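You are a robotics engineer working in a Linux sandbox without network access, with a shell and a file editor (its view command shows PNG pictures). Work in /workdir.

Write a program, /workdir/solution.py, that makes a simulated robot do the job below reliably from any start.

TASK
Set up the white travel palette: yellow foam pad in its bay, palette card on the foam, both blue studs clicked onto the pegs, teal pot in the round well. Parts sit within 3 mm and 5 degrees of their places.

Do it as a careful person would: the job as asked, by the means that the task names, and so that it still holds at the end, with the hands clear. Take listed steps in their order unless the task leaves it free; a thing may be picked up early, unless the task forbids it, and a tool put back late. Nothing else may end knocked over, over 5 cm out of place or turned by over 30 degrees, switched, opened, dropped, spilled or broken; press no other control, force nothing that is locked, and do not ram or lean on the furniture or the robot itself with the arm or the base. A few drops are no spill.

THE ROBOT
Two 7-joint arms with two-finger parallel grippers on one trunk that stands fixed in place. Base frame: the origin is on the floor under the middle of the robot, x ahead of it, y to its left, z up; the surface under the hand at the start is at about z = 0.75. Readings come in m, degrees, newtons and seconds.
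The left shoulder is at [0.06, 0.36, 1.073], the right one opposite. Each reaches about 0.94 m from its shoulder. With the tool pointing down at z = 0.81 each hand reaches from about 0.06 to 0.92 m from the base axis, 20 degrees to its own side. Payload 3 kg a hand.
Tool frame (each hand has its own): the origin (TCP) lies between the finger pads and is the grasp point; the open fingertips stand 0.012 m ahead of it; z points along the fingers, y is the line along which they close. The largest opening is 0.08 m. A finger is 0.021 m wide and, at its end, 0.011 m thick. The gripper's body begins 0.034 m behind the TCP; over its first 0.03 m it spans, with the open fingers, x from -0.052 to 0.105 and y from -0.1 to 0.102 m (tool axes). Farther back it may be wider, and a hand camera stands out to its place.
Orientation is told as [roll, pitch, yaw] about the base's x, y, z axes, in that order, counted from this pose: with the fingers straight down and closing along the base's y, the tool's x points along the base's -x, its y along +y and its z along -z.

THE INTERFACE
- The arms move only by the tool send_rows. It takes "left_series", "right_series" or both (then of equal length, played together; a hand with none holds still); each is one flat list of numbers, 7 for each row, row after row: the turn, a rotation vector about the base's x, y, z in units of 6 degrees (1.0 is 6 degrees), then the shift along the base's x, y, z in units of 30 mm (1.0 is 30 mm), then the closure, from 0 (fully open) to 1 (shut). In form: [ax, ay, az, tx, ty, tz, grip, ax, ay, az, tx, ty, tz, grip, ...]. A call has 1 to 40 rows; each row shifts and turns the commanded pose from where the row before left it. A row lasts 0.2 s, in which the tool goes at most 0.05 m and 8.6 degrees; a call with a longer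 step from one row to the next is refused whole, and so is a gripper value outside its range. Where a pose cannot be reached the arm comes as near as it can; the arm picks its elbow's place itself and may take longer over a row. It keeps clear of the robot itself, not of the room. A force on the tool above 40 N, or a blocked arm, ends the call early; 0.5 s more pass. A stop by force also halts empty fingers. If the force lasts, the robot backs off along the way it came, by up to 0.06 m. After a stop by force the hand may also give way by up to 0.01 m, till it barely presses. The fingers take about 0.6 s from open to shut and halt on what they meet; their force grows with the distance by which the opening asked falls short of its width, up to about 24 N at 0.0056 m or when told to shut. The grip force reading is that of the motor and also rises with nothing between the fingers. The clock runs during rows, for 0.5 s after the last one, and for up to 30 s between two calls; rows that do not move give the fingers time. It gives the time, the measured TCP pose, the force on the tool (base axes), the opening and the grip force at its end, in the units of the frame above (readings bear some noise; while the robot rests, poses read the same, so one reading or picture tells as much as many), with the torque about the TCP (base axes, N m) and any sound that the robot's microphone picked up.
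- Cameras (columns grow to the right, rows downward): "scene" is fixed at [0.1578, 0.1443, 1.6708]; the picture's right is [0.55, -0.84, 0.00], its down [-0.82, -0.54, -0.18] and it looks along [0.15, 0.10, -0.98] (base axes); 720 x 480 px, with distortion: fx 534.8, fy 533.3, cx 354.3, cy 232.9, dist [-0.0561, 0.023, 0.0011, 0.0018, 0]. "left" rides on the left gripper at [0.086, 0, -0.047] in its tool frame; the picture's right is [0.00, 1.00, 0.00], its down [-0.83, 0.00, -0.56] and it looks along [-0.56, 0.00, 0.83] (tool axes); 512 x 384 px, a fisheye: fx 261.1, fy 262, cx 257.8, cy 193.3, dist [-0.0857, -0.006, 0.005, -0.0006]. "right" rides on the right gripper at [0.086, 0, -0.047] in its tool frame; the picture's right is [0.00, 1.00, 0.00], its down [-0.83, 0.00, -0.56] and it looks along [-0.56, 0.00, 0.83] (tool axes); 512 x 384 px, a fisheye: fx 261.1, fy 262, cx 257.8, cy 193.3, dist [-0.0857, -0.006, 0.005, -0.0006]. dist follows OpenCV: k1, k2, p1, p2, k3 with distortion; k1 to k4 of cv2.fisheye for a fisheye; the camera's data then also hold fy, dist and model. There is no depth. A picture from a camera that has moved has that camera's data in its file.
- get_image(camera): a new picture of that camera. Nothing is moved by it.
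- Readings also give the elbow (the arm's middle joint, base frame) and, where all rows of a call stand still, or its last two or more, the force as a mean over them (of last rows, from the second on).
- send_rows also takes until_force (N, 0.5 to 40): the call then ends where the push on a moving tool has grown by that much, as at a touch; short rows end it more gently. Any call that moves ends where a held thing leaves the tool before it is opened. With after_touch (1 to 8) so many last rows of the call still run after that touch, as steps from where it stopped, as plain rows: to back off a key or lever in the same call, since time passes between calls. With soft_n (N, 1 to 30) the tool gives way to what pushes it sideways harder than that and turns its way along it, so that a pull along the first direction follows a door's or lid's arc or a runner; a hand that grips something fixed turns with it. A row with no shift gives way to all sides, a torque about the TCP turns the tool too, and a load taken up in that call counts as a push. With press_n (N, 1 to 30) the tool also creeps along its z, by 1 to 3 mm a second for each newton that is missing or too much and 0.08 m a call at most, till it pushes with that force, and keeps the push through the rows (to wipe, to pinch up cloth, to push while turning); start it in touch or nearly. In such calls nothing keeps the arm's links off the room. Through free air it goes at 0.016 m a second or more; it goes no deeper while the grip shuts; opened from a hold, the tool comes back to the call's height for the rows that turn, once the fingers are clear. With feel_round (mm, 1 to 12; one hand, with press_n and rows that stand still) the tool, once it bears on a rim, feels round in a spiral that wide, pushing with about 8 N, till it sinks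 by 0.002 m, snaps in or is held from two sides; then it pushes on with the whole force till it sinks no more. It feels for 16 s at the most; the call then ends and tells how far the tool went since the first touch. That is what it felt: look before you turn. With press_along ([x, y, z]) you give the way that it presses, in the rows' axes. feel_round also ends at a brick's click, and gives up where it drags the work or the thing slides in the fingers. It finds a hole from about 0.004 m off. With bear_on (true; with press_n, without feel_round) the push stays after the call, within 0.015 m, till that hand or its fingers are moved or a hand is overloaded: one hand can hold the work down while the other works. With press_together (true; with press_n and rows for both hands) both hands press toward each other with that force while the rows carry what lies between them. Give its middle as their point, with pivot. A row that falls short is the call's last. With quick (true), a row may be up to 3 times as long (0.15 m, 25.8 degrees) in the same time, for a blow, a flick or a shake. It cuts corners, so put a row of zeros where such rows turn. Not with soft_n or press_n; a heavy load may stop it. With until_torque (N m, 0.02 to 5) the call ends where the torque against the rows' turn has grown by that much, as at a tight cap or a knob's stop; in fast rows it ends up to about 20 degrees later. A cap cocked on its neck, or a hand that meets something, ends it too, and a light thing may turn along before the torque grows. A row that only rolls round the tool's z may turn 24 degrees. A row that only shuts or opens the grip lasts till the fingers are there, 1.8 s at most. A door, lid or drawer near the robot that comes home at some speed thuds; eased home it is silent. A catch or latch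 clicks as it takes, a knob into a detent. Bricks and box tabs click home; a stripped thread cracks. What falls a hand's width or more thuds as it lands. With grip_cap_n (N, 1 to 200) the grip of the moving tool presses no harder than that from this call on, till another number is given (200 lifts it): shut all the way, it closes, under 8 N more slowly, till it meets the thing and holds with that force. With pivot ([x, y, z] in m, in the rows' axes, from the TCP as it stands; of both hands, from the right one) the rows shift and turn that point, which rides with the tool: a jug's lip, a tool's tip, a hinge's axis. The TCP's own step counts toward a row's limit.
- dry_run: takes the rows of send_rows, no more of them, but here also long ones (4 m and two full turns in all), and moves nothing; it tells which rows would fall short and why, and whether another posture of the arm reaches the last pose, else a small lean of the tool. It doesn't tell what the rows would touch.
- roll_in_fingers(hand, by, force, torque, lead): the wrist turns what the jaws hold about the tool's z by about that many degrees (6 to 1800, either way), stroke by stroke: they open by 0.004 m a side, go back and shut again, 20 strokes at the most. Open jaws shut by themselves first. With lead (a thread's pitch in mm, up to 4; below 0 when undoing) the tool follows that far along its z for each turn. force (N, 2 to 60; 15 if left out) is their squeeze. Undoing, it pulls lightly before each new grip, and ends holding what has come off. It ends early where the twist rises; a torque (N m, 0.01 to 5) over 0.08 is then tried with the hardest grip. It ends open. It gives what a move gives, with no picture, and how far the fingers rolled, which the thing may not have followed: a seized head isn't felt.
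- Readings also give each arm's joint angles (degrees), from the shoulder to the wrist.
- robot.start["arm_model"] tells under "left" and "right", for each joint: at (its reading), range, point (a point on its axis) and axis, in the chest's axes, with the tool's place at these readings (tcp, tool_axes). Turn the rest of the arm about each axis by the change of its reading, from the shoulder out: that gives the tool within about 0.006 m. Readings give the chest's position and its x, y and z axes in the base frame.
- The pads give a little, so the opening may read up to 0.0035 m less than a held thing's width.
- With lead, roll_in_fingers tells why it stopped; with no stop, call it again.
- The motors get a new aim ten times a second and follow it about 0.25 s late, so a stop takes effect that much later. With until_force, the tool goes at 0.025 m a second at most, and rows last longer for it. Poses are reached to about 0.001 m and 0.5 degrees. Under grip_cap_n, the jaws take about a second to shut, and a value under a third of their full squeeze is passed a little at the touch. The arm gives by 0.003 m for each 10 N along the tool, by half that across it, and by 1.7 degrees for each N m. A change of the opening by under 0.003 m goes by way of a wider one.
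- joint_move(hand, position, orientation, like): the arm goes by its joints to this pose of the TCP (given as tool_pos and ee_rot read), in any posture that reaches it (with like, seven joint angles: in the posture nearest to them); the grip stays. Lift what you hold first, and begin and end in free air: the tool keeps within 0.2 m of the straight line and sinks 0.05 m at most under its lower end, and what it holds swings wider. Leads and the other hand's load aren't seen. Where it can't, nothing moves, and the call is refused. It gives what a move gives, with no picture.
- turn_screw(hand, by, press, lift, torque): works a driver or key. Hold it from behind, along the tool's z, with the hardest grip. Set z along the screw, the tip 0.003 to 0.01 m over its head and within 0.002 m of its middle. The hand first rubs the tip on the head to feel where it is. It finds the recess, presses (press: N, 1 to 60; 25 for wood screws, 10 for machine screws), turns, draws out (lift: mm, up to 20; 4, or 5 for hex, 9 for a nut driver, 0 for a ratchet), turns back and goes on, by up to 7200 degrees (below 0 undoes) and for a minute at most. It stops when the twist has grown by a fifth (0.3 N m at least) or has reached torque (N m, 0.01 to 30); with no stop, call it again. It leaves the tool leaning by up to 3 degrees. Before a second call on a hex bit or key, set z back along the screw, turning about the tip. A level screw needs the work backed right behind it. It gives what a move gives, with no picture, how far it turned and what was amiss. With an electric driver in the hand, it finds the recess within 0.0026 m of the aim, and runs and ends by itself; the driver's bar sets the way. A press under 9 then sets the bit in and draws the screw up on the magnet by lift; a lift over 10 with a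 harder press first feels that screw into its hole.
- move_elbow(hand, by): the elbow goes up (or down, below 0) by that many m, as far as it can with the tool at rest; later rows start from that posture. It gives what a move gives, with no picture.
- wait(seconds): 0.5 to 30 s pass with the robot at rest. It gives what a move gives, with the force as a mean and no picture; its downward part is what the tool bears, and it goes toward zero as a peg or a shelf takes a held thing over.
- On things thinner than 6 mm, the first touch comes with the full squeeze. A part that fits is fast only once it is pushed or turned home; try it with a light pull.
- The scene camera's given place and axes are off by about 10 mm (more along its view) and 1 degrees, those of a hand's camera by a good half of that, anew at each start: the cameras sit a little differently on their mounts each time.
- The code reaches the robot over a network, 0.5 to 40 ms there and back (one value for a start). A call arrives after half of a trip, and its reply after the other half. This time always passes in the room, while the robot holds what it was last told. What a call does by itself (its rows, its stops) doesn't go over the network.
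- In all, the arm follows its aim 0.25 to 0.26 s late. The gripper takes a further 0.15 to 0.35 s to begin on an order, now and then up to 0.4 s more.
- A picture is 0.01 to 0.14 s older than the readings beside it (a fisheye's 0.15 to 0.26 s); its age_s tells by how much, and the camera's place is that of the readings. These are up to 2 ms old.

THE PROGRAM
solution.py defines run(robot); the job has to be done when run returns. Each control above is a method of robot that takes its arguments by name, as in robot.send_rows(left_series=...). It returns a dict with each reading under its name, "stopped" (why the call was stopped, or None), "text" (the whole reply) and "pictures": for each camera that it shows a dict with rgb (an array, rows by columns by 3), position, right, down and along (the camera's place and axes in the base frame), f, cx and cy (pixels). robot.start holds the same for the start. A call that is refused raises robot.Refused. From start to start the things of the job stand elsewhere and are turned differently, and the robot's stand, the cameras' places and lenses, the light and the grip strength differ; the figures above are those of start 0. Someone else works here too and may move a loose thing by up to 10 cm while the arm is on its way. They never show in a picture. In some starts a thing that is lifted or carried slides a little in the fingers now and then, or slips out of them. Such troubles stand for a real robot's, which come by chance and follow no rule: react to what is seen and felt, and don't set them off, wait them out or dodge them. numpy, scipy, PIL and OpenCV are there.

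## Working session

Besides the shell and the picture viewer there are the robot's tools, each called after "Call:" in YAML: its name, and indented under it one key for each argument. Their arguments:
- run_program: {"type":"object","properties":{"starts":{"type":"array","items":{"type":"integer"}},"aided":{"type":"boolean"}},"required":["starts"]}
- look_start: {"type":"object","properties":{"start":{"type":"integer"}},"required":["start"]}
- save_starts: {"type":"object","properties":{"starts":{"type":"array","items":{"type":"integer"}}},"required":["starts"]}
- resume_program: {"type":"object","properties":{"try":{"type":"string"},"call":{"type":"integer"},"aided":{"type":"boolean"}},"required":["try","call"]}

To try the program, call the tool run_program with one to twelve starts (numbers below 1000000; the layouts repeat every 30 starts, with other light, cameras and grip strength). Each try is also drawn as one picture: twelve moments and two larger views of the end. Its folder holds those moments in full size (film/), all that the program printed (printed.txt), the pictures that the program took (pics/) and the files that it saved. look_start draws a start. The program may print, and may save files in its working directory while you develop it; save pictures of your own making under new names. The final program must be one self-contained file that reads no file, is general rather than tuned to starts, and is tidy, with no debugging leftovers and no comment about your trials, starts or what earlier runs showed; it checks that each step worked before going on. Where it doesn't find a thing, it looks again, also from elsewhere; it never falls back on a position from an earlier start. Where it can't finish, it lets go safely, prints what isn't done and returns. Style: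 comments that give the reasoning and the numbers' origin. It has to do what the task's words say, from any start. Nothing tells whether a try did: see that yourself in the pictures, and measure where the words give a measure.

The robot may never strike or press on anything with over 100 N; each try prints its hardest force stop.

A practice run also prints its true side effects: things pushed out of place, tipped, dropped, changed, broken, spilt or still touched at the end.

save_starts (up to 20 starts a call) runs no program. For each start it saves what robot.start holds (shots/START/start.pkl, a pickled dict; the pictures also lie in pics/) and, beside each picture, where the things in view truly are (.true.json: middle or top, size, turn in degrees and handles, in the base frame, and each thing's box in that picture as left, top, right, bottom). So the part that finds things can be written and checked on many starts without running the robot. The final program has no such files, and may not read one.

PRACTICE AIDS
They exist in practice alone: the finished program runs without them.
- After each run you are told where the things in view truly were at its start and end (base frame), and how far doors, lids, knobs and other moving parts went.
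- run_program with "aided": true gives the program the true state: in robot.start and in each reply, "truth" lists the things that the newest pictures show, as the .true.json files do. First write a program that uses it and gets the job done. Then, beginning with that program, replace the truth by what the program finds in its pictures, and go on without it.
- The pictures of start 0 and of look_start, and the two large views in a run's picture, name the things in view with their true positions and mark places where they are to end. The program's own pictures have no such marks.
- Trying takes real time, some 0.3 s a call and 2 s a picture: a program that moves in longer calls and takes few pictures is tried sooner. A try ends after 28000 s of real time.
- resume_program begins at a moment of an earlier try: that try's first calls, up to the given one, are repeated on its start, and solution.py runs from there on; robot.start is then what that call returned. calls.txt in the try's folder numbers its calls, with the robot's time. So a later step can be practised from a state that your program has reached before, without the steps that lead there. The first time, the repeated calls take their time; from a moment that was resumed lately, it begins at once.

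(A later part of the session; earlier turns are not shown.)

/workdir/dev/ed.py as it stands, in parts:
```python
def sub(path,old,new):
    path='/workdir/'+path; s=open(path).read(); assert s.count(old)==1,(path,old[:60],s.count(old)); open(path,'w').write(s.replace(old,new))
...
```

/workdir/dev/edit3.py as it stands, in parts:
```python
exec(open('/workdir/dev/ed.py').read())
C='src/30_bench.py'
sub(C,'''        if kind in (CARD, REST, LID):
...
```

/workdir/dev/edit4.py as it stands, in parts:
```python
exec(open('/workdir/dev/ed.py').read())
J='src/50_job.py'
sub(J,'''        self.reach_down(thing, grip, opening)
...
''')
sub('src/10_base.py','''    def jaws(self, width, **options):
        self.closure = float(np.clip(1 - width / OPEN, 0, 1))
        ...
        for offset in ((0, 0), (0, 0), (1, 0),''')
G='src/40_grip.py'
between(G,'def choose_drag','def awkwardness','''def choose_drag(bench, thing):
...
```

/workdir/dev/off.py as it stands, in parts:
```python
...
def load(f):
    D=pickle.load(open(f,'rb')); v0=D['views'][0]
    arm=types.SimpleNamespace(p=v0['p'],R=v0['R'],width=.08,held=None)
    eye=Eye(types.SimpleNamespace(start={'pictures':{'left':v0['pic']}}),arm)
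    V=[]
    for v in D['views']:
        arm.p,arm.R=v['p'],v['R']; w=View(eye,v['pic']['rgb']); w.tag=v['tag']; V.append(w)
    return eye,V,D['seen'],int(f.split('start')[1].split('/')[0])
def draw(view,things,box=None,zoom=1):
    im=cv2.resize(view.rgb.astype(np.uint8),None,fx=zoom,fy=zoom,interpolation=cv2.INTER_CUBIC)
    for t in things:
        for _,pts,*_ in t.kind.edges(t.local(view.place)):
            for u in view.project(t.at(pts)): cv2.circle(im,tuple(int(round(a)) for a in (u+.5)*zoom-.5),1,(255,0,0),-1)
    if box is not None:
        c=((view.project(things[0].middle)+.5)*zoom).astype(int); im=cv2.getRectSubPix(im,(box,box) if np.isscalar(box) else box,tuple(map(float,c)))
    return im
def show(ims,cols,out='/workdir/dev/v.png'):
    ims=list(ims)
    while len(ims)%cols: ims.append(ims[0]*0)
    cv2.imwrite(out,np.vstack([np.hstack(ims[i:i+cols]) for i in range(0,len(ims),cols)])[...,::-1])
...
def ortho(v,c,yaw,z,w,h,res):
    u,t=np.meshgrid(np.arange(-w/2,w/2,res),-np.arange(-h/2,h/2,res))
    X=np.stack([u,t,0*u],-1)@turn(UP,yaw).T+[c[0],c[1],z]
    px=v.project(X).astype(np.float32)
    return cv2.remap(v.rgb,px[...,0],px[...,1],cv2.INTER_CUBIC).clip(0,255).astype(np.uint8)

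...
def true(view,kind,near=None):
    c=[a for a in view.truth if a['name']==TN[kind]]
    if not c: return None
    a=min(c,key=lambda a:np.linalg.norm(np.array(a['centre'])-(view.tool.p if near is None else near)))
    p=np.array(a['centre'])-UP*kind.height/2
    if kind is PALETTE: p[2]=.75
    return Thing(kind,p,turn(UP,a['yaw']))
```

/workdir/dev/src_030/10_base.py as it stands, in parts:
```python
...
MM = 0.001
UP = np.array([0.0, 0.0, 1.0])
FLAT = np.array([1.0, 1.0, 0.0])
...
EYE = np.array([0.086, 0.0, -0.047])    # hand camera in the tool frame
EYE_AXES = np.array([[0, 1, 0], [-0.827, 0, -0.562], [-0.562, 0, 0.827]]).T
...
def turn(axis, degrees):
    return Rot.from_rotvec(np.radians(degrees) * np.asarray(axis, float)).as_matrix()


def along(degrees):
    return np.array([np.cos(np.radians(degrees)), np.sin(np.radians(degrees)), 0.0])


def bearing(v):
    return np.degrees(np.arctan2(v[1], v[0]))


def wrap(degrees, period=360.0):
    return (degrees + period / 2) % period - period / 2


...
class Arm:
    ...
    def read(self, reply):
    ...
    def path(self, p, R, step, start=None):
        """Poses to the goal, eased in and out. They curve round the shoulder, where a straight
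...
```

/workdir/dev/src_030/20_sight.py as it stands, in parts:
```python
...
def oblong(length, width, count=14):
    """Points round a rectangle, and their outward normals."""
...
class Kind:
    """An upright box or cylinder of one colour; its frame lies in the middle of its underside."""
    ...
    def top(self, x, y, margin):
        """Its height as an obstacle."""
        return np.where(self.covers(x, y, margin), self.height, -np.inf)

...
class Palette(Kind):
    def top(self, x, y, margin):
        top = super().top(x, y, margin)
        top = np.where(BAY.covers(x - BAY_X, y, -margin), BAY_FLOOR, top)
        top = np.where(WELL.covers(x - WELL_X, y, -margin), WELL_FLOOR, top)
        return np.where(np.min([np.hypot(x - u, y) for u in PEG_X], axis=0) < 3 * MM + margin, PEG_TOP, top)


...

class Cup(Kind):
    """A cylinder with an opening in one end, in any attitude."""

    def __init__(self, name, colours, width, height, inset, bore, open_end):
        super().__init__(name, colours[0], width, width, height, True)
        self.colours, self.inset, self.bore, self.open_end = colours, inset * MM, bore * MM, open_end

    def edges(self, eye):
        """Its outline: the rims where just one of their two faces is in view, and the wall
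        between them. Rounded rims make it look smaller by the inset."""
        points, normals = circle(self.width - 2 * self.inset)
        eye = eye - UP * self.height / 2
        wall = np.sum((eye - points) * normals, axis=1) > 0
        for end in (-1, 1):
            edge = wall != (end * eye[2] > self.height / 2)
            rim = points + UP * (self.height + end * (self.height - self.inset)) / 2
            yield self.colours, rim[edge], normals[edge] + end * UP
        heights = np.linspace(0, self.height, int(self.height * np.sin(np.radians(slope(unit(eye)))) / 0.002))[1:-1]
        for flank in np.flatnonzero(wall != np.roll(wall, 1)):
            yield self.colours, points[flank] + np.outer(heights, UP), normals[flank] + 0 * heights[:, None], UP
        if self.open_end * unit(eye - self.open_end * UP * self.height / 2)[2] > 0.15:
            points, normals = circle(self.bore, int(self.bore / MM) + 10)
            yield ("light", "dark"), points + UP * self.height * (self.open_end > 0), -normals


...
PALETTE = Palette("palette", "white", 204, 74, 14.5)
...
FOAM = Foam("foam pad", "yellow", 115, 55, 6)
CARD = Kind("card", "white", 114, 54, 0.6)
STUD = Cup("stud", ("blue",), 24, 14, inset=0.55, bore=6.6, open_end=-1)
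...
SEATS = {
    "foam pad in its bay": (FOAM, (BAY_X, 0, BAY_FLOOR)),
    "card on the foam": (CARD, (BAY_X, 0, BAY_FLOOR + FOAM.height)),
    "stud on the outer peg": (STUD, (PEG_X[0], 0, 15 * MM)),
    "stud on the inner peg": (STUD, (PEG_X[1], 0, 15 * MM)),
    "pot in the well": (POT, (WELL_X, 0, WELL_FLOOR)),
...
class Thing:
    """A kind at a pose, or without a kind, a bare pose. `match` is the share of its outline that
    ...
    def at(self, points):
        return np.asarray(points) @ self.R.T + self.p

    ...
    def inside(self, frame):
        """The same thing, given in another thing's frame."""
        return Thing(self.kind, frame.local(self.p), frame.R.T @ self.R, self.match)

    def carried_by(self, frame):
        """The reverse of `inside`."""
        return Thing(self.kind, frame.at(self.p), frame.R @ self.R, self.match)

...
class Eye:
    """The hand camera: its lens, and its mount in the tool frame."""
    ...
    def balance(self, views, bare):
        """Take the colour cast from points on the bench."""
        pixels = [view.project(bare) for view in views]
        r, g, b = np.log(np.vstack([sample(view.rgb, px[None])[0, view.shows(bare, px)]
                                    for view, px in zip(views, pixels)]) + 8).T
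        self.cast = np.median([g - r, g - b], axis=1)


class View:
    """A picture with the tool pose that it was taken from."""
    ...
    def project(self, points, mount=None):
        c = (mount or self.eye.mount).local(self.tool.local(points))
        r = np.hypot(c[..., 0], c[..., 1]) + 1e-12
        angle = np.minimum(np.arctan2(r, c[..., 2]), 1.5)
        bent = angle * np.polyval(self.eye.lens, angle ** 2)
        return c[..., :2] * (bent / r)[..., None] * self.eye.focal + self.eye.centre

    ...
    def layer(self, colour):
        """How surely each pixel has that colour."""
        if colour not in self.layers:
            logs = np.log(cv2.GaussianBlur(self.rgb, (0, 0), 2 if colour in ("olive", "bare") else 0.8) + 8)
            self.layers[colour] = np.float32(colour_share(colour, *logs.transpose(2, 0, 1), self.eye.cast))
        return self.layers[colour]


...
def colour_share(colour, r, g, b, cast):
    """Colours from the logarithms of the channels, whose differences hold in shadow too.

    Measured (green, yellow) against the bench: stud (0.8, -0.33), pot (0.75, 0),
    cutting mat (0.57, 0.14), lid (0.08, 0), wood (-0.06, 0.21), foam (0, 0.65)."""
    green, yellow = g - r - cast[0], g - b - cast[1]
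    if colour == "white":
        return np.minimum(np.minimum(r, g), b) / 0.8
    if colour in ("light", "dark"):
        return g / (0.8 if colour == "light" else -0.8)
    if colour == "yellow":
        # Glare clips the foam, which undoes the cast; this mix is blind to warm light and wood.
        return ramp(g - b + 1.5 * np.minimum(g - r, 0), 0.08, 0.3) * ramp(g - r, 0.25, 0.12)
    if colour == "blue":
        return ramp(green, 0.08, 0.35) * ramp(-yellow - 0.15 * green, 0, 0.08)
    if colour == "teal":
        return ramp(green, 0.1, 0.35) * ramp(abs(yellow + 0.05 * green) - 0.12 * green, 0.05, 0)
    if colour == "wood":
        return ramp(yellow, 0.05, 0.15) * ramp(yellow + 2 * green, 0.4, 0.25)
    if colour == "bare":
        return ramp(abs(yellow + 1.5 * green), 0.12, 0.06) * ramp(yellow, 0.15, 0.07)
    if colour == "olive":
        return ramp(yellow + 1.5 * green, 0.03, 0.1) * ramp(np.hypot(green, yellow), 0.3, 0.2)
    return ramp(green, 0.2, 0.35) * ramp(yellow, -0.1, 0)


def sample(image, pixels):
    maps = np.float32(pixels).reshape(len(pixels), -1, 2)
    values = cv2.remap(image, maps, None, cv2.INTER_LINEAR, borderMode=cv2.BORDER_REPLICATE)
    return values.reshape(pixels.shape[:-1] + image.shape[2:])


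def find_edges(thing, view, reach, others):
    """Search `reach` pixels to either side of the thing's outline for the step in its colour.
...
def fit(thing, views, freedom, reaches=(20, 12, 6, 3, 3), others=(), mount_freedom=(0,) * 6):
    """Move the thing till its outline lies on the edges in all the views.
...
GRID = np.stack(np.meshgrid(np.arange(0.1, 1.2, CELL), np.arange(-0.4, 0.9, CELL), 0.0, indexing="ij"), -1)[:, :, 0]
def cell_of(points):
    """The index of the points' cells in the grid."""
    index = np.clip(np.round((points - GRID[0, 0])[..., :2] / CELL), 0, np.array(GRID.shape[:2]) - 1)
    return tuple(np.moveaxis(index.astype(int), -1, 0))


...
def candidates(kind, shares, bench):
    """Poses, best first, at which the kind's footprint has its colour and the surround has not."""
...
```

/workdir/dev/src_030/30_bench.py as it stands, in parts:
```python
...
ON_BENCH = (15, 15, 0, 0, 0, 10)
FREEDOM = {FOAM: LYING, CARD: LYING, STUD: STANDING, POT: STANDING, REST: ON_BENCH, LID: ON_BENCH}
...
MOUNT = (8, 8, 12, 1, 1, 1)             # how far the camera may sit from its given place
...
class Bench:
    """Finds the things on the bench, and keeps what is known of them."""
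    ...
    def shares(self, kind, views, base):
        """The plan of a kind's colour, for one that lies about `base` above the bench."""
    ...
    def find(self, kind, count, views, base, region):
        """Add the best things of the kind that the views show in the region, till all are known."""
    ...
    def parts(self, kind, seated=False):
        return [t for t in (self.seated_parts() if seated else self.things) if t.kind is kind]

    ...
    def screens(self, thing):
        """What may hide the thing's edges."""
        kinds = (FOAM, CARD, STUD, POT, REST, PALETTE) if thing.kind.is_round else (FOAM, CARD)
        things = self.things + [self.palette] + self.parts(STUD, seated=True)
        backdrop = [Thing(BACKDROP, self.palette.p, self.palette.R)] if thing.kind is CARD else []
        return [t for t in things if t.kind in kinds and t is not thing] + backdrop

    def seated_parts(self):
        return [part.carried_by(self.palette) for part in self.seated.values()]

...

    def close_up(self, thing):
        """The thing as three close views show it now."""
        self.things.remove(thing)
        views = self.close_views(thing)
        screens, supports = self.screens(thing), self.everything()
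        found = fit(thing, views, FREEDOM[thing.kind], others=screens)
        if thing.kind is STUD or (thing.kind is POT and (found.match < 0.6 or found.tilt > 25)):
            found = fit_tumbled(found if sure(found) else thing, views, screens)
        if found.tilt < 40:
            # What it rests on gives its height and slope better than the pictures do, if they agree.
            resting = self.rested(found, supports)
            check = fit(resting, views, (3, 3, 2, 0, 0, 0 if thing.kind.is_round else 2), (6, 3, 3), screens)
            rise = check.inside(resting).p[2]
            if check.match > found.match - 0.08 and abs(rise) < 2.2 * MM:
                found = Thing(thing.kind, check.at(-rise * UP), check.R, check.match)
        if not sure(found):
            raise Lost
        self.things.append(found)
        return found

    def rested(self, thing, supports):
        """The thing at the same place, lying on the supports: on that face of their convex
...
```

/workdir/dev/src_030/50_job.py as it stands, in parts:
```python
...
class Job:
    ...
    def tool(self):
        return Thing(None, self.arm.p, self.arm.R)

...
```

View /workdir/dev/v.png

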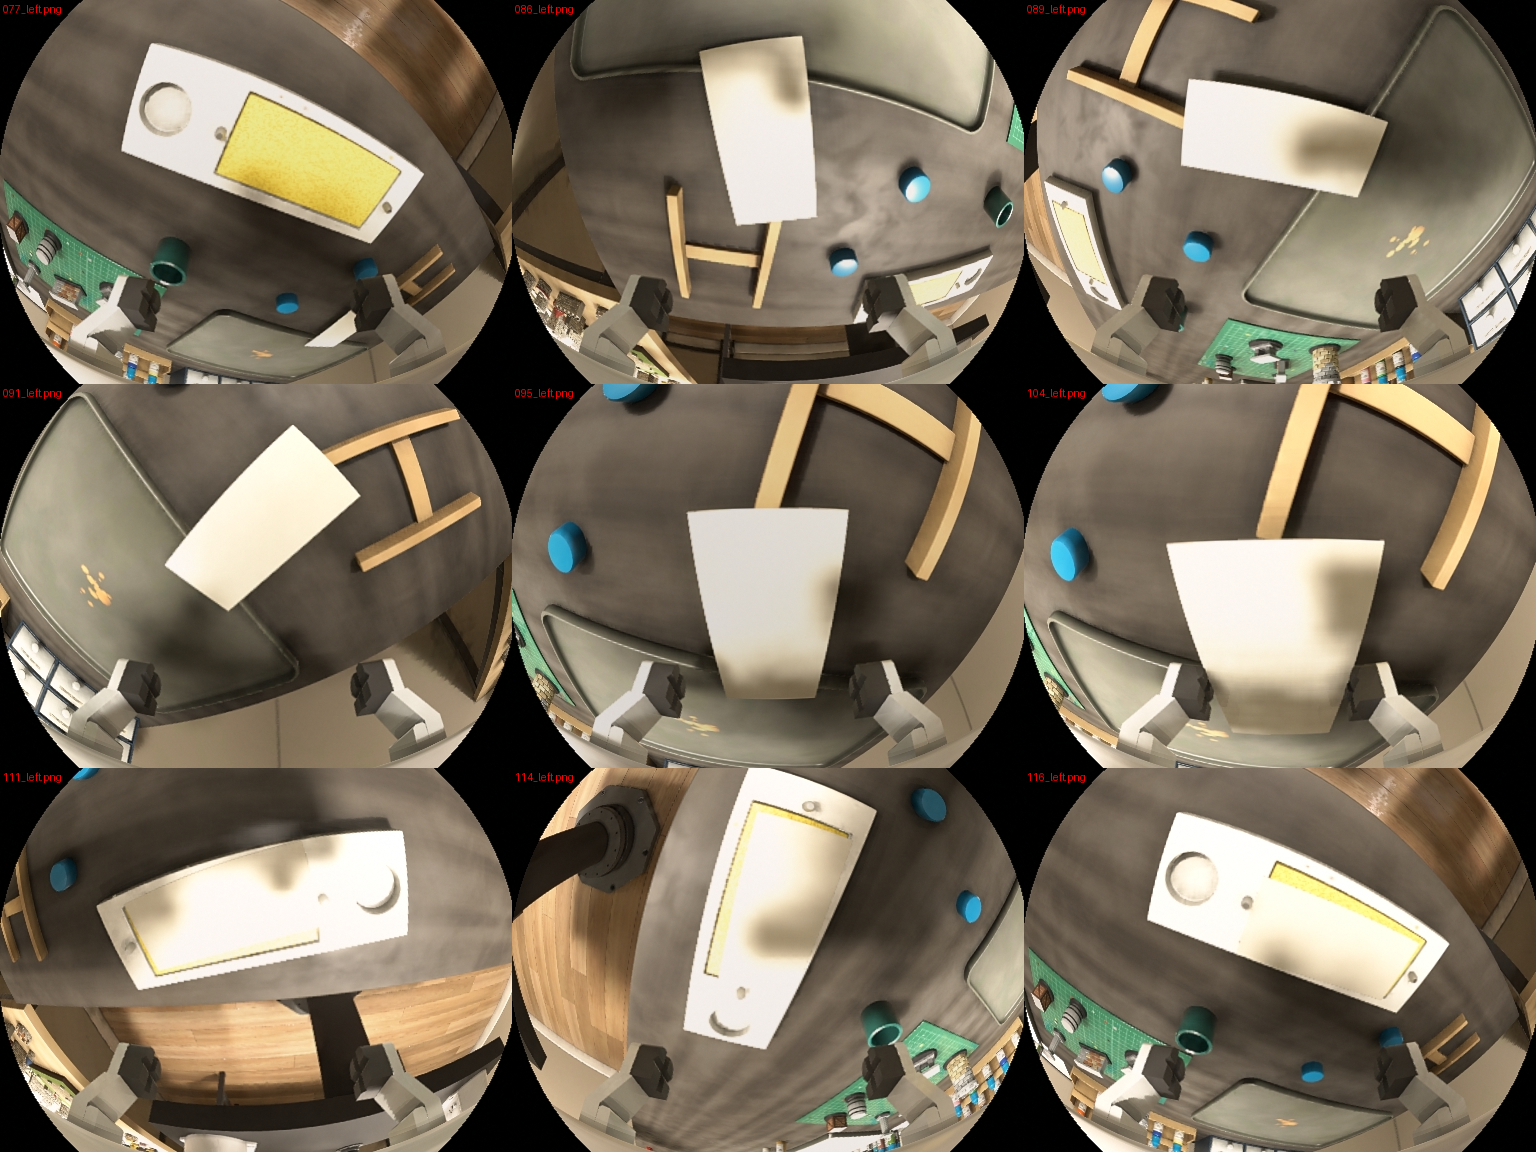

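```bash
cd /workdir && cat > dev/pics.py <<'EOF'
# views from the pics/ folder of any run (no log needed)
exec(open('/workdir/dev/off.py').read())
import json,os
from PIL import Image
def loadpics(run):
    d=f'/workdir/runs/{run}/pics/'; V={}
    def pic(f):
        j=json.load(open(f[:-4]+'.json')); j={k:(np.array(v) if isinstance(v,list) else v) for k,v in j.items()}; j['rgb']=np.array(Image.open(f).convert('RGB')); return j
    fs=sorted(glob.glob(d+'*_left.png'),key=lambda f:int(os.path.basename(f).split('_')[0]))
    axes=lambda j:Rot.from_matrix(np.array([j[k] for k in('right','down','along')]).T).as_matrix()
    p0=pic(fs[0]); R0=axes(p0)@Rot.from_matrix(EYE_AXES).as_matrix().T
    arm=types.SimpleNamespace(p=p0['position']-R0@EYE,R=R0,width=.08,held=None,popped=False)
    eye=Eye(types.SimpleNamespace(start={'pictures':{'left':p0}}),arm); m=eye.mount
    for f in fs[1:]:
        j=pic(f); arm.R=axes(j)@m.R.T; arm.p=j['position']-arm.R@m.p
        V[int(os.path.basename(f).split('_')[0])]=View(eye,j['rgb'])
    return arm,eye,V
def calibrated_bench(run,pal,skip=1):
    arm,eye,V=loadpics(run); ks=sorted(V); close=[V[k] for k in ks[skip:skip+4]]; wide=[V[k] for k in ks[skip+4:skip+10]]
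    b=Bench(arm,eye); g=Thing(PALETTE,[pal[0],pal[1],.75],turn(UP,pal[2]))
    b.palette=fit(g,close,ON_BENCH,(24,24,12,6,3),mount_freedom=MOUNT); b.palette=fit(b.palette,close+wide,ON_BENCH,(6,3,3),mount_freedom=MOUNT)
    eye.balance(close+wide,b.palette.at(oblong(.26,.13,40)[0]))
    for v in V.values(): v.layers={}; v.grids={}
    return b,V,close,wide
def ds(t): return f"{t.kind.name}{(t.p*1000).round(1)} y{bearing(t.R[:,0]):.1f} p{np.degrees(np.arcsin(t.R[2,0])):.1f} r{np.degrees(np.arcsin(t.R[2,1])):.1f} m{t.match:.2f}"
EOF
cat > /tmp/t1.py <<'EOF'
exec(open('/workdir/dev/pics.py').read())
b,V,close,wide=calibrated_bench('030_start1029',(.602,.209,-82))
print(ds(b.palette),b.eye.mount.p)
b.seated={"foam pad in its bay":Thing(FOAM,SEATS["foam pad in its bay"][1])}
C=[V[k] for k in (111,114,116)]; W=[V[k] for k in (118,120,123,125,127,129)]
ims=[]
for views,base in ((W,0.0),(C,.007)):
    sh=b.shares(CARD,views,base)
    i,j=cell_of(b.palette.p); ims.append(cv2.resize(np.uint8(np.nan_to_num(sh,nan=.5)[i-50:i+50,j-50:j+50]*255),(400,400),interpolation=0)[...,None].repeat(3,2))
    for g in candidates(CARD,np.where(b.palette.top(GRID,.06)>0,sh,0),b.level):
        print('cand',ds(g)); g=b.rested(g,[b.palette]+b.seated_parts()); print('  rested',ds(g))
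        f=fit(g,views,FREEDOM[CARD],(20,12,6,3,3),b.screens(g)); print('  fit',ds(f),f.evidence)
        ims.append(draw(views[-1],[f],400,2))
T=Thing(CARD,[.606,.228,.7645],turn(UP,101))
for views in (W,C):
    f=fit(T,views,(2,2,1,1,1,2),(6,3,3),b.screens(T)); print('true',ds(f),f.evidence)
    for v in views:
        e=find_edges(f,v,3,b.screens(T)); print(len(e[0]),e[3],end=' | ')
ims+=[draw(v,[f],400,2) for v in C[1:]]
show(ims,3)
EOF
python3 /tmp/t1.py
```

```text
palette[601.1 208.6 750. ] y-82.0 p0.0 r0.0 m1.00 [ 0.08  0.   -0.04]
cand card[675.  217.5 750. ] y98.2 p0.0 r0.0 m0.58
  rested card[675.  217.5 750. ] y98.2 p0.0 r0.0 m0.58
  fit card[675.4 190.5 745.9] y98.0 p0.3 r12.0 m0.28 16.0
cand card[667.5 270.  750. ] y98.2 p0.0 r0.0 m0.57
  rested card[667.5 270.  750. ] y98.2 p0.0 r0.0 m0.57
  fit card[661.4 291.1 745.3] y98.0 p-1.7 r13.6 m0.26 7.0
cand card[605.  227.5 750. ] y98.2 p0.0 r0.0 m0.47
  rested card[605.  227.5 764.5] y98.2 p0.0 r0.0 m0.47
  fit card[605.8 230.  768.1] y100.0 p-0.8 r6.3 m0.36 19.0
cand card[662.5 307.5 750. ] y98.2 p0.0 r0.0 m0.41
  rested card[662.5 307.5 750. ] y98.2 p0.0 r0.0 m0.41
  fit card[661.4 291.2 745. ] y98.1 p-2.0 r13.9 m0.26 7.0
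cand card[607.5 230.  750. ] y98.2 p0.0 r0.0 m0.53
  rested card[607.5 230.  764.5] y98.2 p0.0 r0.0 m0.53
  fit card[602.4 228.5 769.6] y100.5 p-3.7 r2.1 m0.74 66.33333333333333
cand card[580.  257.5 750. ] y0.0 p0.0 r0.0 m0.39
  rested card[580.  257.5 764.5] y0.0 p0.0 r0.0 m0.39
  fit card[573.  259.2 758. ] y0.9 p14.8 r-2.1 m0.31 9.666666666666668
cand card[615.  192.5 750. ] y98.2 p0.0 r0.0 m0.36
  rested card[615.  192.5 770.6] y98.4 p-4.2 r4.2 m0.36
  fit card[609.2 191.5 770.9] y100.4 p-3.3 r4.2 m0.41 13.666666666666666
cand card[622.5 155.  750. ] y98.2 p0.0 r0.0 m0.31
  rested card[622.5 155.  770. ] y98.2 p0.0 r13.8 m0.31
  fit card[616.3 154.5 768.7] y100.8 p-1.5 r7.0 m0.24 -1.0
true card[604.7 229.7 766.7] y101.2 p0.1 r0.9 m0.39 24.0
0 0 | 23 23 | 11 11 | 10 34 | 11 34 | 1 30 | true card[604.6 228.6 764.4] y101.2 p0.3 r-0.5 m0.59 46.0
14 34 | 16 34 | 34 34 | 
```

View /workdir/dev/v.png

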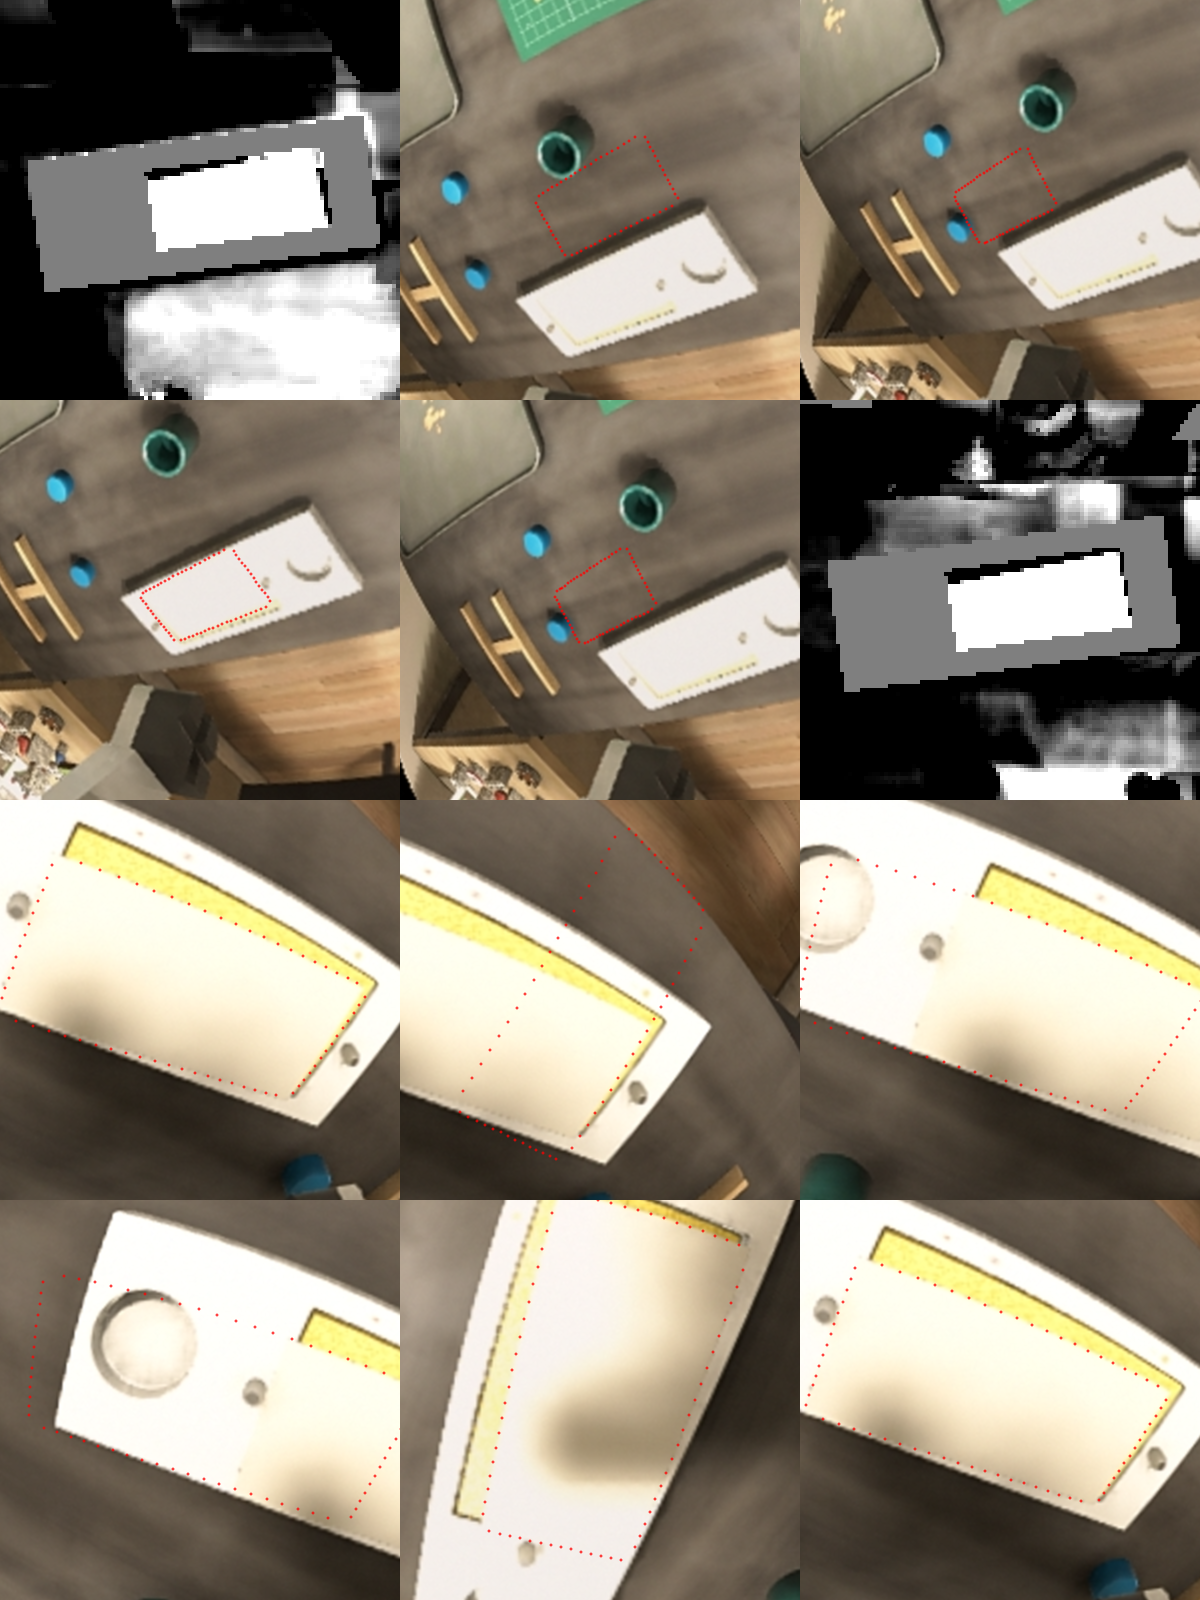

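```bash
cd /workdir && cat > /tmp/t2.py <<'EOF'
exec(open('/workdir/dev/pics.py').read())
b,V,close,wide=calibrated_bench('030_start1023',(.65,.108,-85))
print(ds(b.palette))
ks=sorted(V); print([(k,int(np.linalg.norm((V[k].tool.p-b.palette.p)*FLAT)*1000),int(V[k].tool.p[2]*1000)) for k in ks[10:]])
last=[V[k] for k in ks[-3:]]
b.palette=fit(b.palette,last,ON_BENCH,(12,6,3,3)); print(ds(b.palette))
seat=Thing(CARD,SEATS["card on the foam"][1]).carried_by(b.palette)
f=fit(seat,last,(2,2,0,0,0,2),(6,3,3)); print(ds(f.inside(seat)))
show([ortho(v,seat.p,bearing(seat.R[:,0]),.7645,.15,.085,.0003) for v in last],3)
EOF
python3 /tmp/t2.py
```

```text
palette[650.2 108.8 750. ] y-85.1 p0.0 r0.0 m1.00
[(27, 178, 1020), (37, 252, 879), (39, 247, 878), (42, 216, 843), (46, 235, 800), (53, 238, 793), (55, 62, 803), (72, 25, 861), (74, 5, 860), (77, 24, 862), (87, 41, 859), (89, 6, 859), (92, 43, 859), (96, 59, 801), (101, 26, 861), (103, 4, 860), (105, 22, 861), (114, 176, 1021), (116, 133, 1003), (118, 304, 1004), (121, 310, 1003), (123, 132, 1001), (125, 224, 979), (128, 41, 859), (130, 5, 858), (132, 45, 858), (136, 24, 799), (143, 24, 795), (145, 25, 801), (160, 24, 859), (162, 5, 859), (164, 25, 858), (172, 234, 860), (175, 216, 854), (177, 195, 849), (180, 202, 792), (190, 208, 786), (197, 25, 861), (199, 7, 860), (201, 22, 861), (203, 224, 977), (205, 131, 1003), (207, 307, 1002), (210, 300, 1003), (212, 127, 1004), (214, 178, 1017), (216, 83, 854), (218, 54, 852), (221, 35, 852), (224, 58, 797), (236, 55, 788), (238, 132, 797), (244, 99, 846), (246, 124, 844), (249, 149, 846), (252, 124, 786), (264, 124, 779), (266, 14, 797), (281, 24, 860), (283, 5, 860), (285, 24, 859), (287, 151, 848), (289, 108, 847), (291, 107, 847), (295, 122, 789), (302, 122, 783), (304, 88, 801), (313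, 26, 859), (315, 7, 859), (317, 22, 860), (324, 237, 849), (326, 235, 847), (329, 278, 848), (332, 251, 787), (340, 251, 784), (342, 42, 798), (352, 26, 860), (354, 7, 859), (356, 22, 859), (363, 178, 866), (366, 175, 861), (368, 127, 855), (371, 153, 800), (378, 155, 793), (380, 78, 797), (389, 26, 860), (391, 8, 861), (393, 21, 860)]
palette[651.9 109.  750. ] y-84.8 p0.0 r0.0 m0.91
card[ 0.2 -1.   0. ] y0.1 p0.0 r0.0 m0.38
```

View /workdir/dev/v.png

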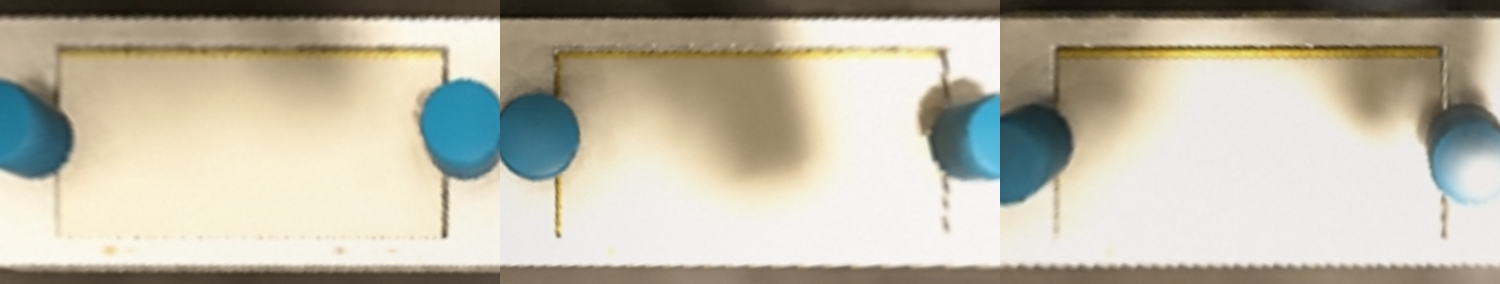

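```bash
cd /workdir && cat > dev/a8.py <<'EOF'
# collect inspect triples with the card on/near the palette (aided runs) -> dev/cards.pkl
exec(open('/workdir/dev/off.py').read())
import os
out=[]
for f in sorted(glob.glob('/workdir/runs/0[12]*_start*/data.pkl')):
    run=f.split('/')[-2]
    if int(run[:3])<16: continue
    try: D=pickle.load(open(f,'rb'))['views']
    except Exception as e: continue
    if not D or 'mount' not in D[0]: continue
    def tr(v,n): return next((a for a in v['truth'] if a['name']==n),None)
    def ok(v):
        p,c,fo=tr(v,'travel palette'),tr(v,'palette card'),tr(v,'yellow foam pad')
        if not(p and c) or v['tag']!='views' or v.get('held'): return False
        return np.linalg.norm((np.array(c['centre'])-p['centre'])[:2])<.12 and c['centre'][2]>.7635 and .83<v['p'][2]<.9 and np.linalg.norm((v['p']-p['centre'])[:2])<.13
    i=0; n=0; last=None
    while i<len(D)-2:
        if all(ok(v) for v in D[i:i+3]):
            c=np.array(tr(D[i],'palette card')['centre'])-tr(D[i],'travel palette')['centre']
            if last is None or np.linalg.norm(c-last)>.001:
                out.append((run,i,[dict(v,mount=D[-1]['mount'],cast=D[-1]['cast']) for v in D[i:i+3]],D[0]['pic'],D[0]['p'],D[0]['R'])); last=c
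            i+=3
        else: i+=1
pickle.dump(out,open('/workdir/dev/cards.pkl','wb')); print(len(out))
EOF
time python3 dev/a8.py; cat > /tmp/t3.py <<'EOF'
import pickle
o=pickle.load(open('/workdir/dev/cards.pkl','rb'))
print([a for a in o[0][2][0]['truth'] if a['name']=='palette card'])
EOF
python3 /tmp/t3.py
```

```text
119
[{'name': 'palette card', 'centre': [0.342, 0.128, 0.764], 'size': [0.114, 0.054, 0.001], 'yaw': 95.0, 'tilt': 0, 'foot_top_z': [0.764, 0.765]}]
real	0m18.963s
user	0m2.697s
sys	0m3.774s
```

```bash
cd /workdir && cat > dev/a9.py <<'EOF'
exec(open('/workdir/dev/pics.py').read())
def cases():
    for run,i,vs,pic0,p0,R0 in pickle.load(open('/workdir/dev/cards.pkl','rb')):
        arm=types.SimpleNamespace(p=p0,R=R0,width=.08,held=None,popped=False)
        eye=Eye(types.SimpleNamespace(start={'pictures':{'left':pic0}}),arm); eye.mount=Thing(None,*vs[0]['mount']); eye.cast=vs[0]['cast']; V=[]
        for v in vs:
            arm.p,arm.R,arm.width=v['p'],v['R'],v['width']; w=View(eye,v['pic']['rgb']); w.truth=v['truth']; V.append(w)
        b=Bench(arm,eye); P,C,F=(true(V[0],k) for k in (PALETTE,CARD,FOAM))
        b.palette=fit(P,V,ON_BENCH,(6,3,3))
        if F and np.linalg.norm(F.inside(P).p-SEATS["foam pad in its bay"][1])<.004: b.seated={"foam pad in its bay":Thing(FOAM,SEATS["foam pad in its bay"][1])}
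        for name in ("stud on the outer peg","stud on the inner peg"):
            s=Thing(*SEATS[name]); t=true(V[0],STUD,P.at(s.p))
            if t and np.linalg.norm(t.p-P.at(s.p))<.004: b.seated[name]=s
        tilt=[a for a in V[0].truth if a['name']=='palette card'][0]['tilt']
        yield f'{run}:{i}',b,V,C.inside(P).carried_by(b.palette),tilt
    for run,pal,ks,c in (('030_start1029',(.602,.209,-82),[(111,114,116),(132,134,136),(141,143,145),(161,163,165)],(.606,.228,101)),('030_start1023',(.65,.108,-85),[(283,285,281),(389,391,393)],None)):
        b,V,close,wide=calibrated_bench(run,pal); b.seated={"foam pad in its bay":Thing(FOAM,SEATS["foam pad in its bay"][1])}
        for k in ks:
            W=[V[j] for j in k]; b.palette=fit(b.palette,W,ON_BENCH,(6,3,3))
            yield f'{run}:{k[0]}',b,W,(Thing(CARD,[c[0]-.001,c[1],.7645],turn(UP,c[2])) if c else Thing(CARD,np.add(SEATS["card on the foam"][1],[0,-.0019,0])).carried_by(b.palette)),0
EOF
cat > /tmp/t4.py <<'EOF'
exec(open('/workdir/dev/a9.py').read())
_cs=colour_share
def colour_share(c,*a): return -_cs('yellow',*a) if c=='unyellow' else _cs(c,*a)
class Card(Kind):
    def edges(self,eye):
        points,normals=self.outline
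        yield ("white","unyellow"),points+UP*self.height,normals
C2=Card("card","white",114,54,.6)
rows=[]
for name,b,V,T,tilt in cases():
    seat=Thing(CARD,SEATS["card on the foam"][1]).carried_by(b.palette); e=T.inside(seat)
    if np.linalg.norm(e.p[:2])>.012 or 'foam pad in its bay' not in b.seated: continue
    above=b.parts(STUD,seated=True); r=[]
    for K in (CARD,C2):
        f=fit(Thing(K,seat.p,seat.R),V,(2,2,0,0,0,2),(6,3,3),above); g=f.inside(seat); r+=[*(g.p[:2]*1000),bearing(g.R[:,0]),f.match]
    ys=[]
    for m in (2,2.5,3,3.5):
        pts,nr=oblong(.114-2*m*MM,.054-2*m*MM); q=seat.at(pts+UP*.0006); y=np.max([sample(v.layer('yellow'),v.project(q)) for v in V],axis=0)>.65
        ys.append(max(y[nr@along(a)>.5].mean() for a in (0,90,180,270)))
    rows.append((name,*(e.p[:2]*1000),wrap(bearing(e.R[:,0]),180),*r,*ys))
A=np.array([r[1:] for r in rows]); print(len(A))
near=np.hypot(A[:,0],A[:,1])<3
for j in (3,7): print('err sd',(A[near,j:j+3]-A[near,:3]).std(0),'match pct',np.percentile(A[near,j+3],[0,5,25,50,95]))
for r in rows:
    if max(r[-4:])>.1 or np.hypot(r[1],r[2])>1.9 or r[7]<.3: print(f'{r[0]:20}',' '.join(f'{x:5.1f}' for x in r[1:4]),'|',' '.join(f'{x:5.2f}' for x in r[4:8]),'|',' '.join(f'{x:5.2f}' for x in r[8:12]),'|',' '.join(f'{x:4.2f}' for x in r[12:]))
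EOF
time python3 /tmp/t4.py
```

```text
117
err sd [0.52 0.54 0.28] match pct [0.37 0.5  0.63 0.69 0.83]
err sd [0.51 0.52 0.28] match pct [0.46 0.5  0.62 0.69 0.83]
016_start65:51        -1.7   1.0   0.0 | -0.31  0.16 -0.03  0.67 | -0.46  0.16 -0.02  0.69 | 0.00 0.00 0.00 0.00
016_start68:39         6.3  -0.4   0.0 | -0.16 -0.78 -0.28  0.37 | -0.16 -0.72 -0.17  0.37 | 1.00 1.00 1.00 1.00
017_start68:168        2.3  -0.3   0.0 |  1.20  0.05  0.03  0.63 |  1.20  0.05  0.04  0.64 | 0.29 0.00 0.00 0.00
017_start68:183        1.3   0.7   0.0 |  1.19  0.04 -0.03  0.73 |  1.17  0.04 -0.02  0.73 | 0.43 0.00 0.00 0.00
029_start182:25        7.4  -2.7   0.0 |  0.05 -1.40  1.99  0.24 |  0.05 -1.43  1.99  0.23 | 1.00 1.00 1.00 1.00
029_start182:38        7.7  -0.5   0.0 | -0.03 -0.67 -0.22  0.38 |  0.64 -0.67 -0.23  0.38 | 1.00 1.00 1.00 1.00
030_start1029:111      3.8   6.5   3.1 |  0.81 -0.39 -0.13  0.42 |  0.86 -0.42 -0.08  0.43 | 1.00 1.00 1.00 0.95
030_start1029:132      3.7   6.5   3.0 |  0.49 -0.30 -0.20  0.40 |  2.59 -0.13  0.29  0.29 | 1.00 1.00 1.00 0.95
030_start1029:141      3.5   6.7   3.1 |  0.43 -0.21 -0.04  0.39 |  0.38 -0.24  0.02  0.40 | 1.00 1.00 1.00 0.95
030_start1029:161      3.7   6.6   3.0 |  0.69 -0.33  0.01  0.39 |  0.65 -0.33 -0.01  0.41 | 1.00 1.00 1.00 1.00
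030_start1023:283      0.0  -1.9   0.0 |  0.11 -0.77  0.00  0.47 |  0.10 -1.09 -0.30  0.49 | 0.14 0.00 0.00 0.00
030_start1023:389      0.0  -1.9   0.0 |  0.19 -0.99  0.10  0.37 |  0.17 -1.66 -0.16  0.46 | 0.00 0.00 0.00 0.00
real	0m32.868s
user	0m31.652s
sys	0m1.136s
```

```bash
cd /workdir && cat > /tmp/e1.py <<'EOF'
exec(open('/workdir/dev/ed.py').read())
B,S,N,G,J=('src/'+f for f in ('10_base.py','20_sight.py','30_bench.py','40_grip.py','50_job.py'))
sub(S,'''class Cup(Kind):''','''class Card(Kind):
    def edges(self, eye):
        """In glare the foam is hardly darker than a card that lies on it, but still yellower."""
        points, normals = self.outline
        yield ("white", "not yellow"), points + UP * self.height, normals


class Cup(Kind):''')
sub(S,'CARD = Kind("card"','CARD = Card("card"')
sub(S,'''    if colour == "blue":''','''    if colour == "not yellow":
        return 1 - colour_share("yellow", r, g, b, cast)
    if colour == "blue":''')
EOF
python3 /tmp/e1.py; cat > /tmp/t5.py <<'EOF'
exec(open('/workdir/dev/a9.py').read())
for name,b,V,T,tilt in cases():
    seat=Thing(CARD,SEATS["card on the foam"][1]).carried_by(b.palette); e=T.inside(seat)
    if np.linalg.norm(e.p[:2])<.003: continue
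    print(name,(e.p*1000).round(1),round(wrap(bearing(e.R[:,0]),180)),'tilt',tilt,list(b.seated)[:1])
    b.things=[]; b.find(CARD,1,V,7*MM,b.palette.top(GRID,.06)>0)
    f=lambda t:f'{((t.p-T.p)*1000).round(1)} {wrap(bearing(t.R[:,0])-bearing(T.R[:,0]),180):.1f} tilt {t.tilt:.1f} m{t.match:.2f}'
    if not b.things: print('   NOT FOUND'); continue
    print('   find',f(b.things[0]),end=' '); b.close_views=lambda t:V
    try: print('close_up',f(b.close_up(b.things[0])))
    except Lost: print('LOST')
EOF
time python3 /tmp/t5.py
```

```text
016_start68:39 [ 6.3 -0.4  4.7] 0 tilt 4 ['foam pad in its bay']
   find [ 0.2 -0.2  0.5] 0.3 tilt 3.8 m0.89 close_up [ 0.2 -0.2 -0.1] 0.3 tilt 4.6 m0.93
017_start20:56 [22.1 30.4  1.7] -14 tilt 13 ['foam pad in its bay']
   find [0.5 0.8 1.3] -0.3 tilt 12.9 m1.00 close_up [0.2 0.7 0.3] -0.3 tilt 13.7 m1.00
017_start20:71 [-3.1 12.1  0.7] 5 tilt 0 ['foam pad in its bay']
   find [ 0.5  0.5 -0.3] -0.7 tilt 1.2 m0.87 close_up [ 0.4  0.5 -0.2] -0.6 tilt 0.0 m0.86
017_start39:96 [-19.1  -7.3   4.7] -8 tilt 5 ['foam pad in its bay']
   find [-0.2  0.6  0.5] -0.0 tilt 5.0 m0.94 close_up [-0.2  0.6  0.6] -0.1 tilt 5.0 m0.94
017_start39:116 [ 1.9 13.   0.7] -12 tilt 0 ['foam pad in its bay']
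   find [-0.5  0.8  0.7] 0.2 tilt 0.5 m0.82 close_up [-0.5  0.8 -0.2] 0.3 tilt 0.0 m0.82
017_start44:56 [-22.4  -4.9   4.7] 14 tilt 5 ['foam pad in its bay']
   find [ 0.  -0.4  1.1] -0.3 tilt 5.1 m0.98 close_up [ 0.1 -0.4  0.7] -0.3 tilt 5.2 m0.98
017_start44:71 [12.4 21.2  4.7] 6 tilt 13 ['foam pad in its bay']
   find [-0.8 -0.5  0.1] 0.4 tilt 12.4 m1.00 close_up [-0.8 -0.7 -0.1] 0.4 tilt 13.8 m1.00
017_start68:79 [28.  -9.2  4.7] -24 tilt 9 ['foam pad in its bay']
   find [0.5 0.4 1. ] 0.8 tilt 8.6 m0.98 close_up [0.5 0.3 0.5] 0.8 tilt 9.7 m0.97
029_start182:25 [ 7.4 -2.7  4.7] 0 tilt 4 ['foam pad in its bay']
   find [-0.3  0.4 -0.1] 0.0 tilt 3.9 m0.92 close_up [-0.5  0.4  0. ] 0.1 tilt 4.5 m0.91
029_start182:38 [ 7.7 -0.5  4.7] 0 tilt 4 ['foam pad in its bay']
   find [ 0.1  0.4 -1.1] -0.1 tilt 3.2 m0.87 close_up [ 0.2  0.3 -0.1] -0.0 tilt 4.6 m0.90
029_start209:38 [ 74.5 -22.5   3.7] 34 tilt 13 ['foam pad in its bay']
   find [-0.   0.1  0.9] 0.3 tilt 12.5 m1.00 close_up [ 0.1 -0.1  0.4] 0.2 tilt 13.9 m1.00
030_start1029:111 [3.8 6.5 0.5] 3 tilt 0 ['foam pad in its bay']
   find [-2.4  0.5  5.5] -0.8 tilt 4.4 m0.70 close_up [-0.2  0.6  0. ] 0.2 tilt 0.0 m0.77
030_start1029:132 [3.7 6.5 0.5] 3 tilt 0 ['foam pad in its bay']
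   NOT FOUND
030_start1029:141 [3.5 6.7 0.5] 3 tilt 0 ['foam pad in its bay']
   NOT FOUND
030_start1029:161 [3.7 6.6 0.5] 3 tilt 0 ['foam pad in its bay']
   find [-2.4  0.4  5.5] -0.7 tilt 4.0 m0.74 LOST
real	0m36.438s
user	0m35.112s
sys	0m1.534s
```

```bash
cd /workdir && cat > /tmp/t6.py <<'EOF'
exec(open('/workdir/dev/pics.py').read())
b,V,close,wide=calibrated_bench('030_start1029',(.602,.209,-82))
b.seated={"foam pad in its bay":Thing(FOAM,SEATS["foam pad in its bay"][1])}
T=Thing(CARD,[.6048,.2286,.7645],turn(UP,101.2)); ims=[]
for k in (111,114,116,132,134,136):
    v=V[k]; pts,px,out,n=find_edges(T,v,3,b.screens(T)); miss=np.sum((v.project(T.at(pts))-px)*out,axis=1)
    print(k,len(pts),n,(abs(miss)<1.2).sum(),np.median(miss).round(1),'strip',[sample(v.rgb,v.project(T.at([[x,.030,0]]))[None])[0,0].round().tolist() for x in (-.04,.02)],'card',sample(v.rgb,v.project(T.at([[-.04,.022,0]]))[None])[0,0].round())
    im=ortho(v,T.p,101.2,.765,.15,.09,.0003); y=np.repeat(v.layer('yellow')[...,None]*255,3,2); w=types.SimpleNamespace(project=v.project,rgb=y)
    ims.append(np.vstack([im,ortho(w,T.p,101.2,.765,.15,.09,.0003)]))
show(ims,3)
EOF
python3 /tmp/t6.py
```

```text
111 19 34 16 -0.5 strip [[255.0, 249.0, 223.0], [253.0, 248.0, 212.0]] card [254. 248. 244.]
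114 31 34 31 -0.5 strip [[247.0, 241.0, 203.0], [251.0, 245.0, 192.0]] card [245. 240. 236.]
116 33 34 27 -0.7 strip [[254.0, 253.0, 143.0], [254.0, 245.0, 126.0]] card [255. 255. 240.]
132 17 34 12 -0.5 strip [[234.0, 228.0, 204.0], [228.0, 222.0, 187.0]] card [233. 227. 223.]
134 30 34 29 -0.2 strip [[252.0, 247.0, 209.0], [251.0, 241.0, 136.0]] card [253. 247. 242.]
136 34 34 28 -0.6 strip [[254.0, 246.0, 147.0], [251.0, 237.0, 125.0]] card [254. 247. 236.]
```

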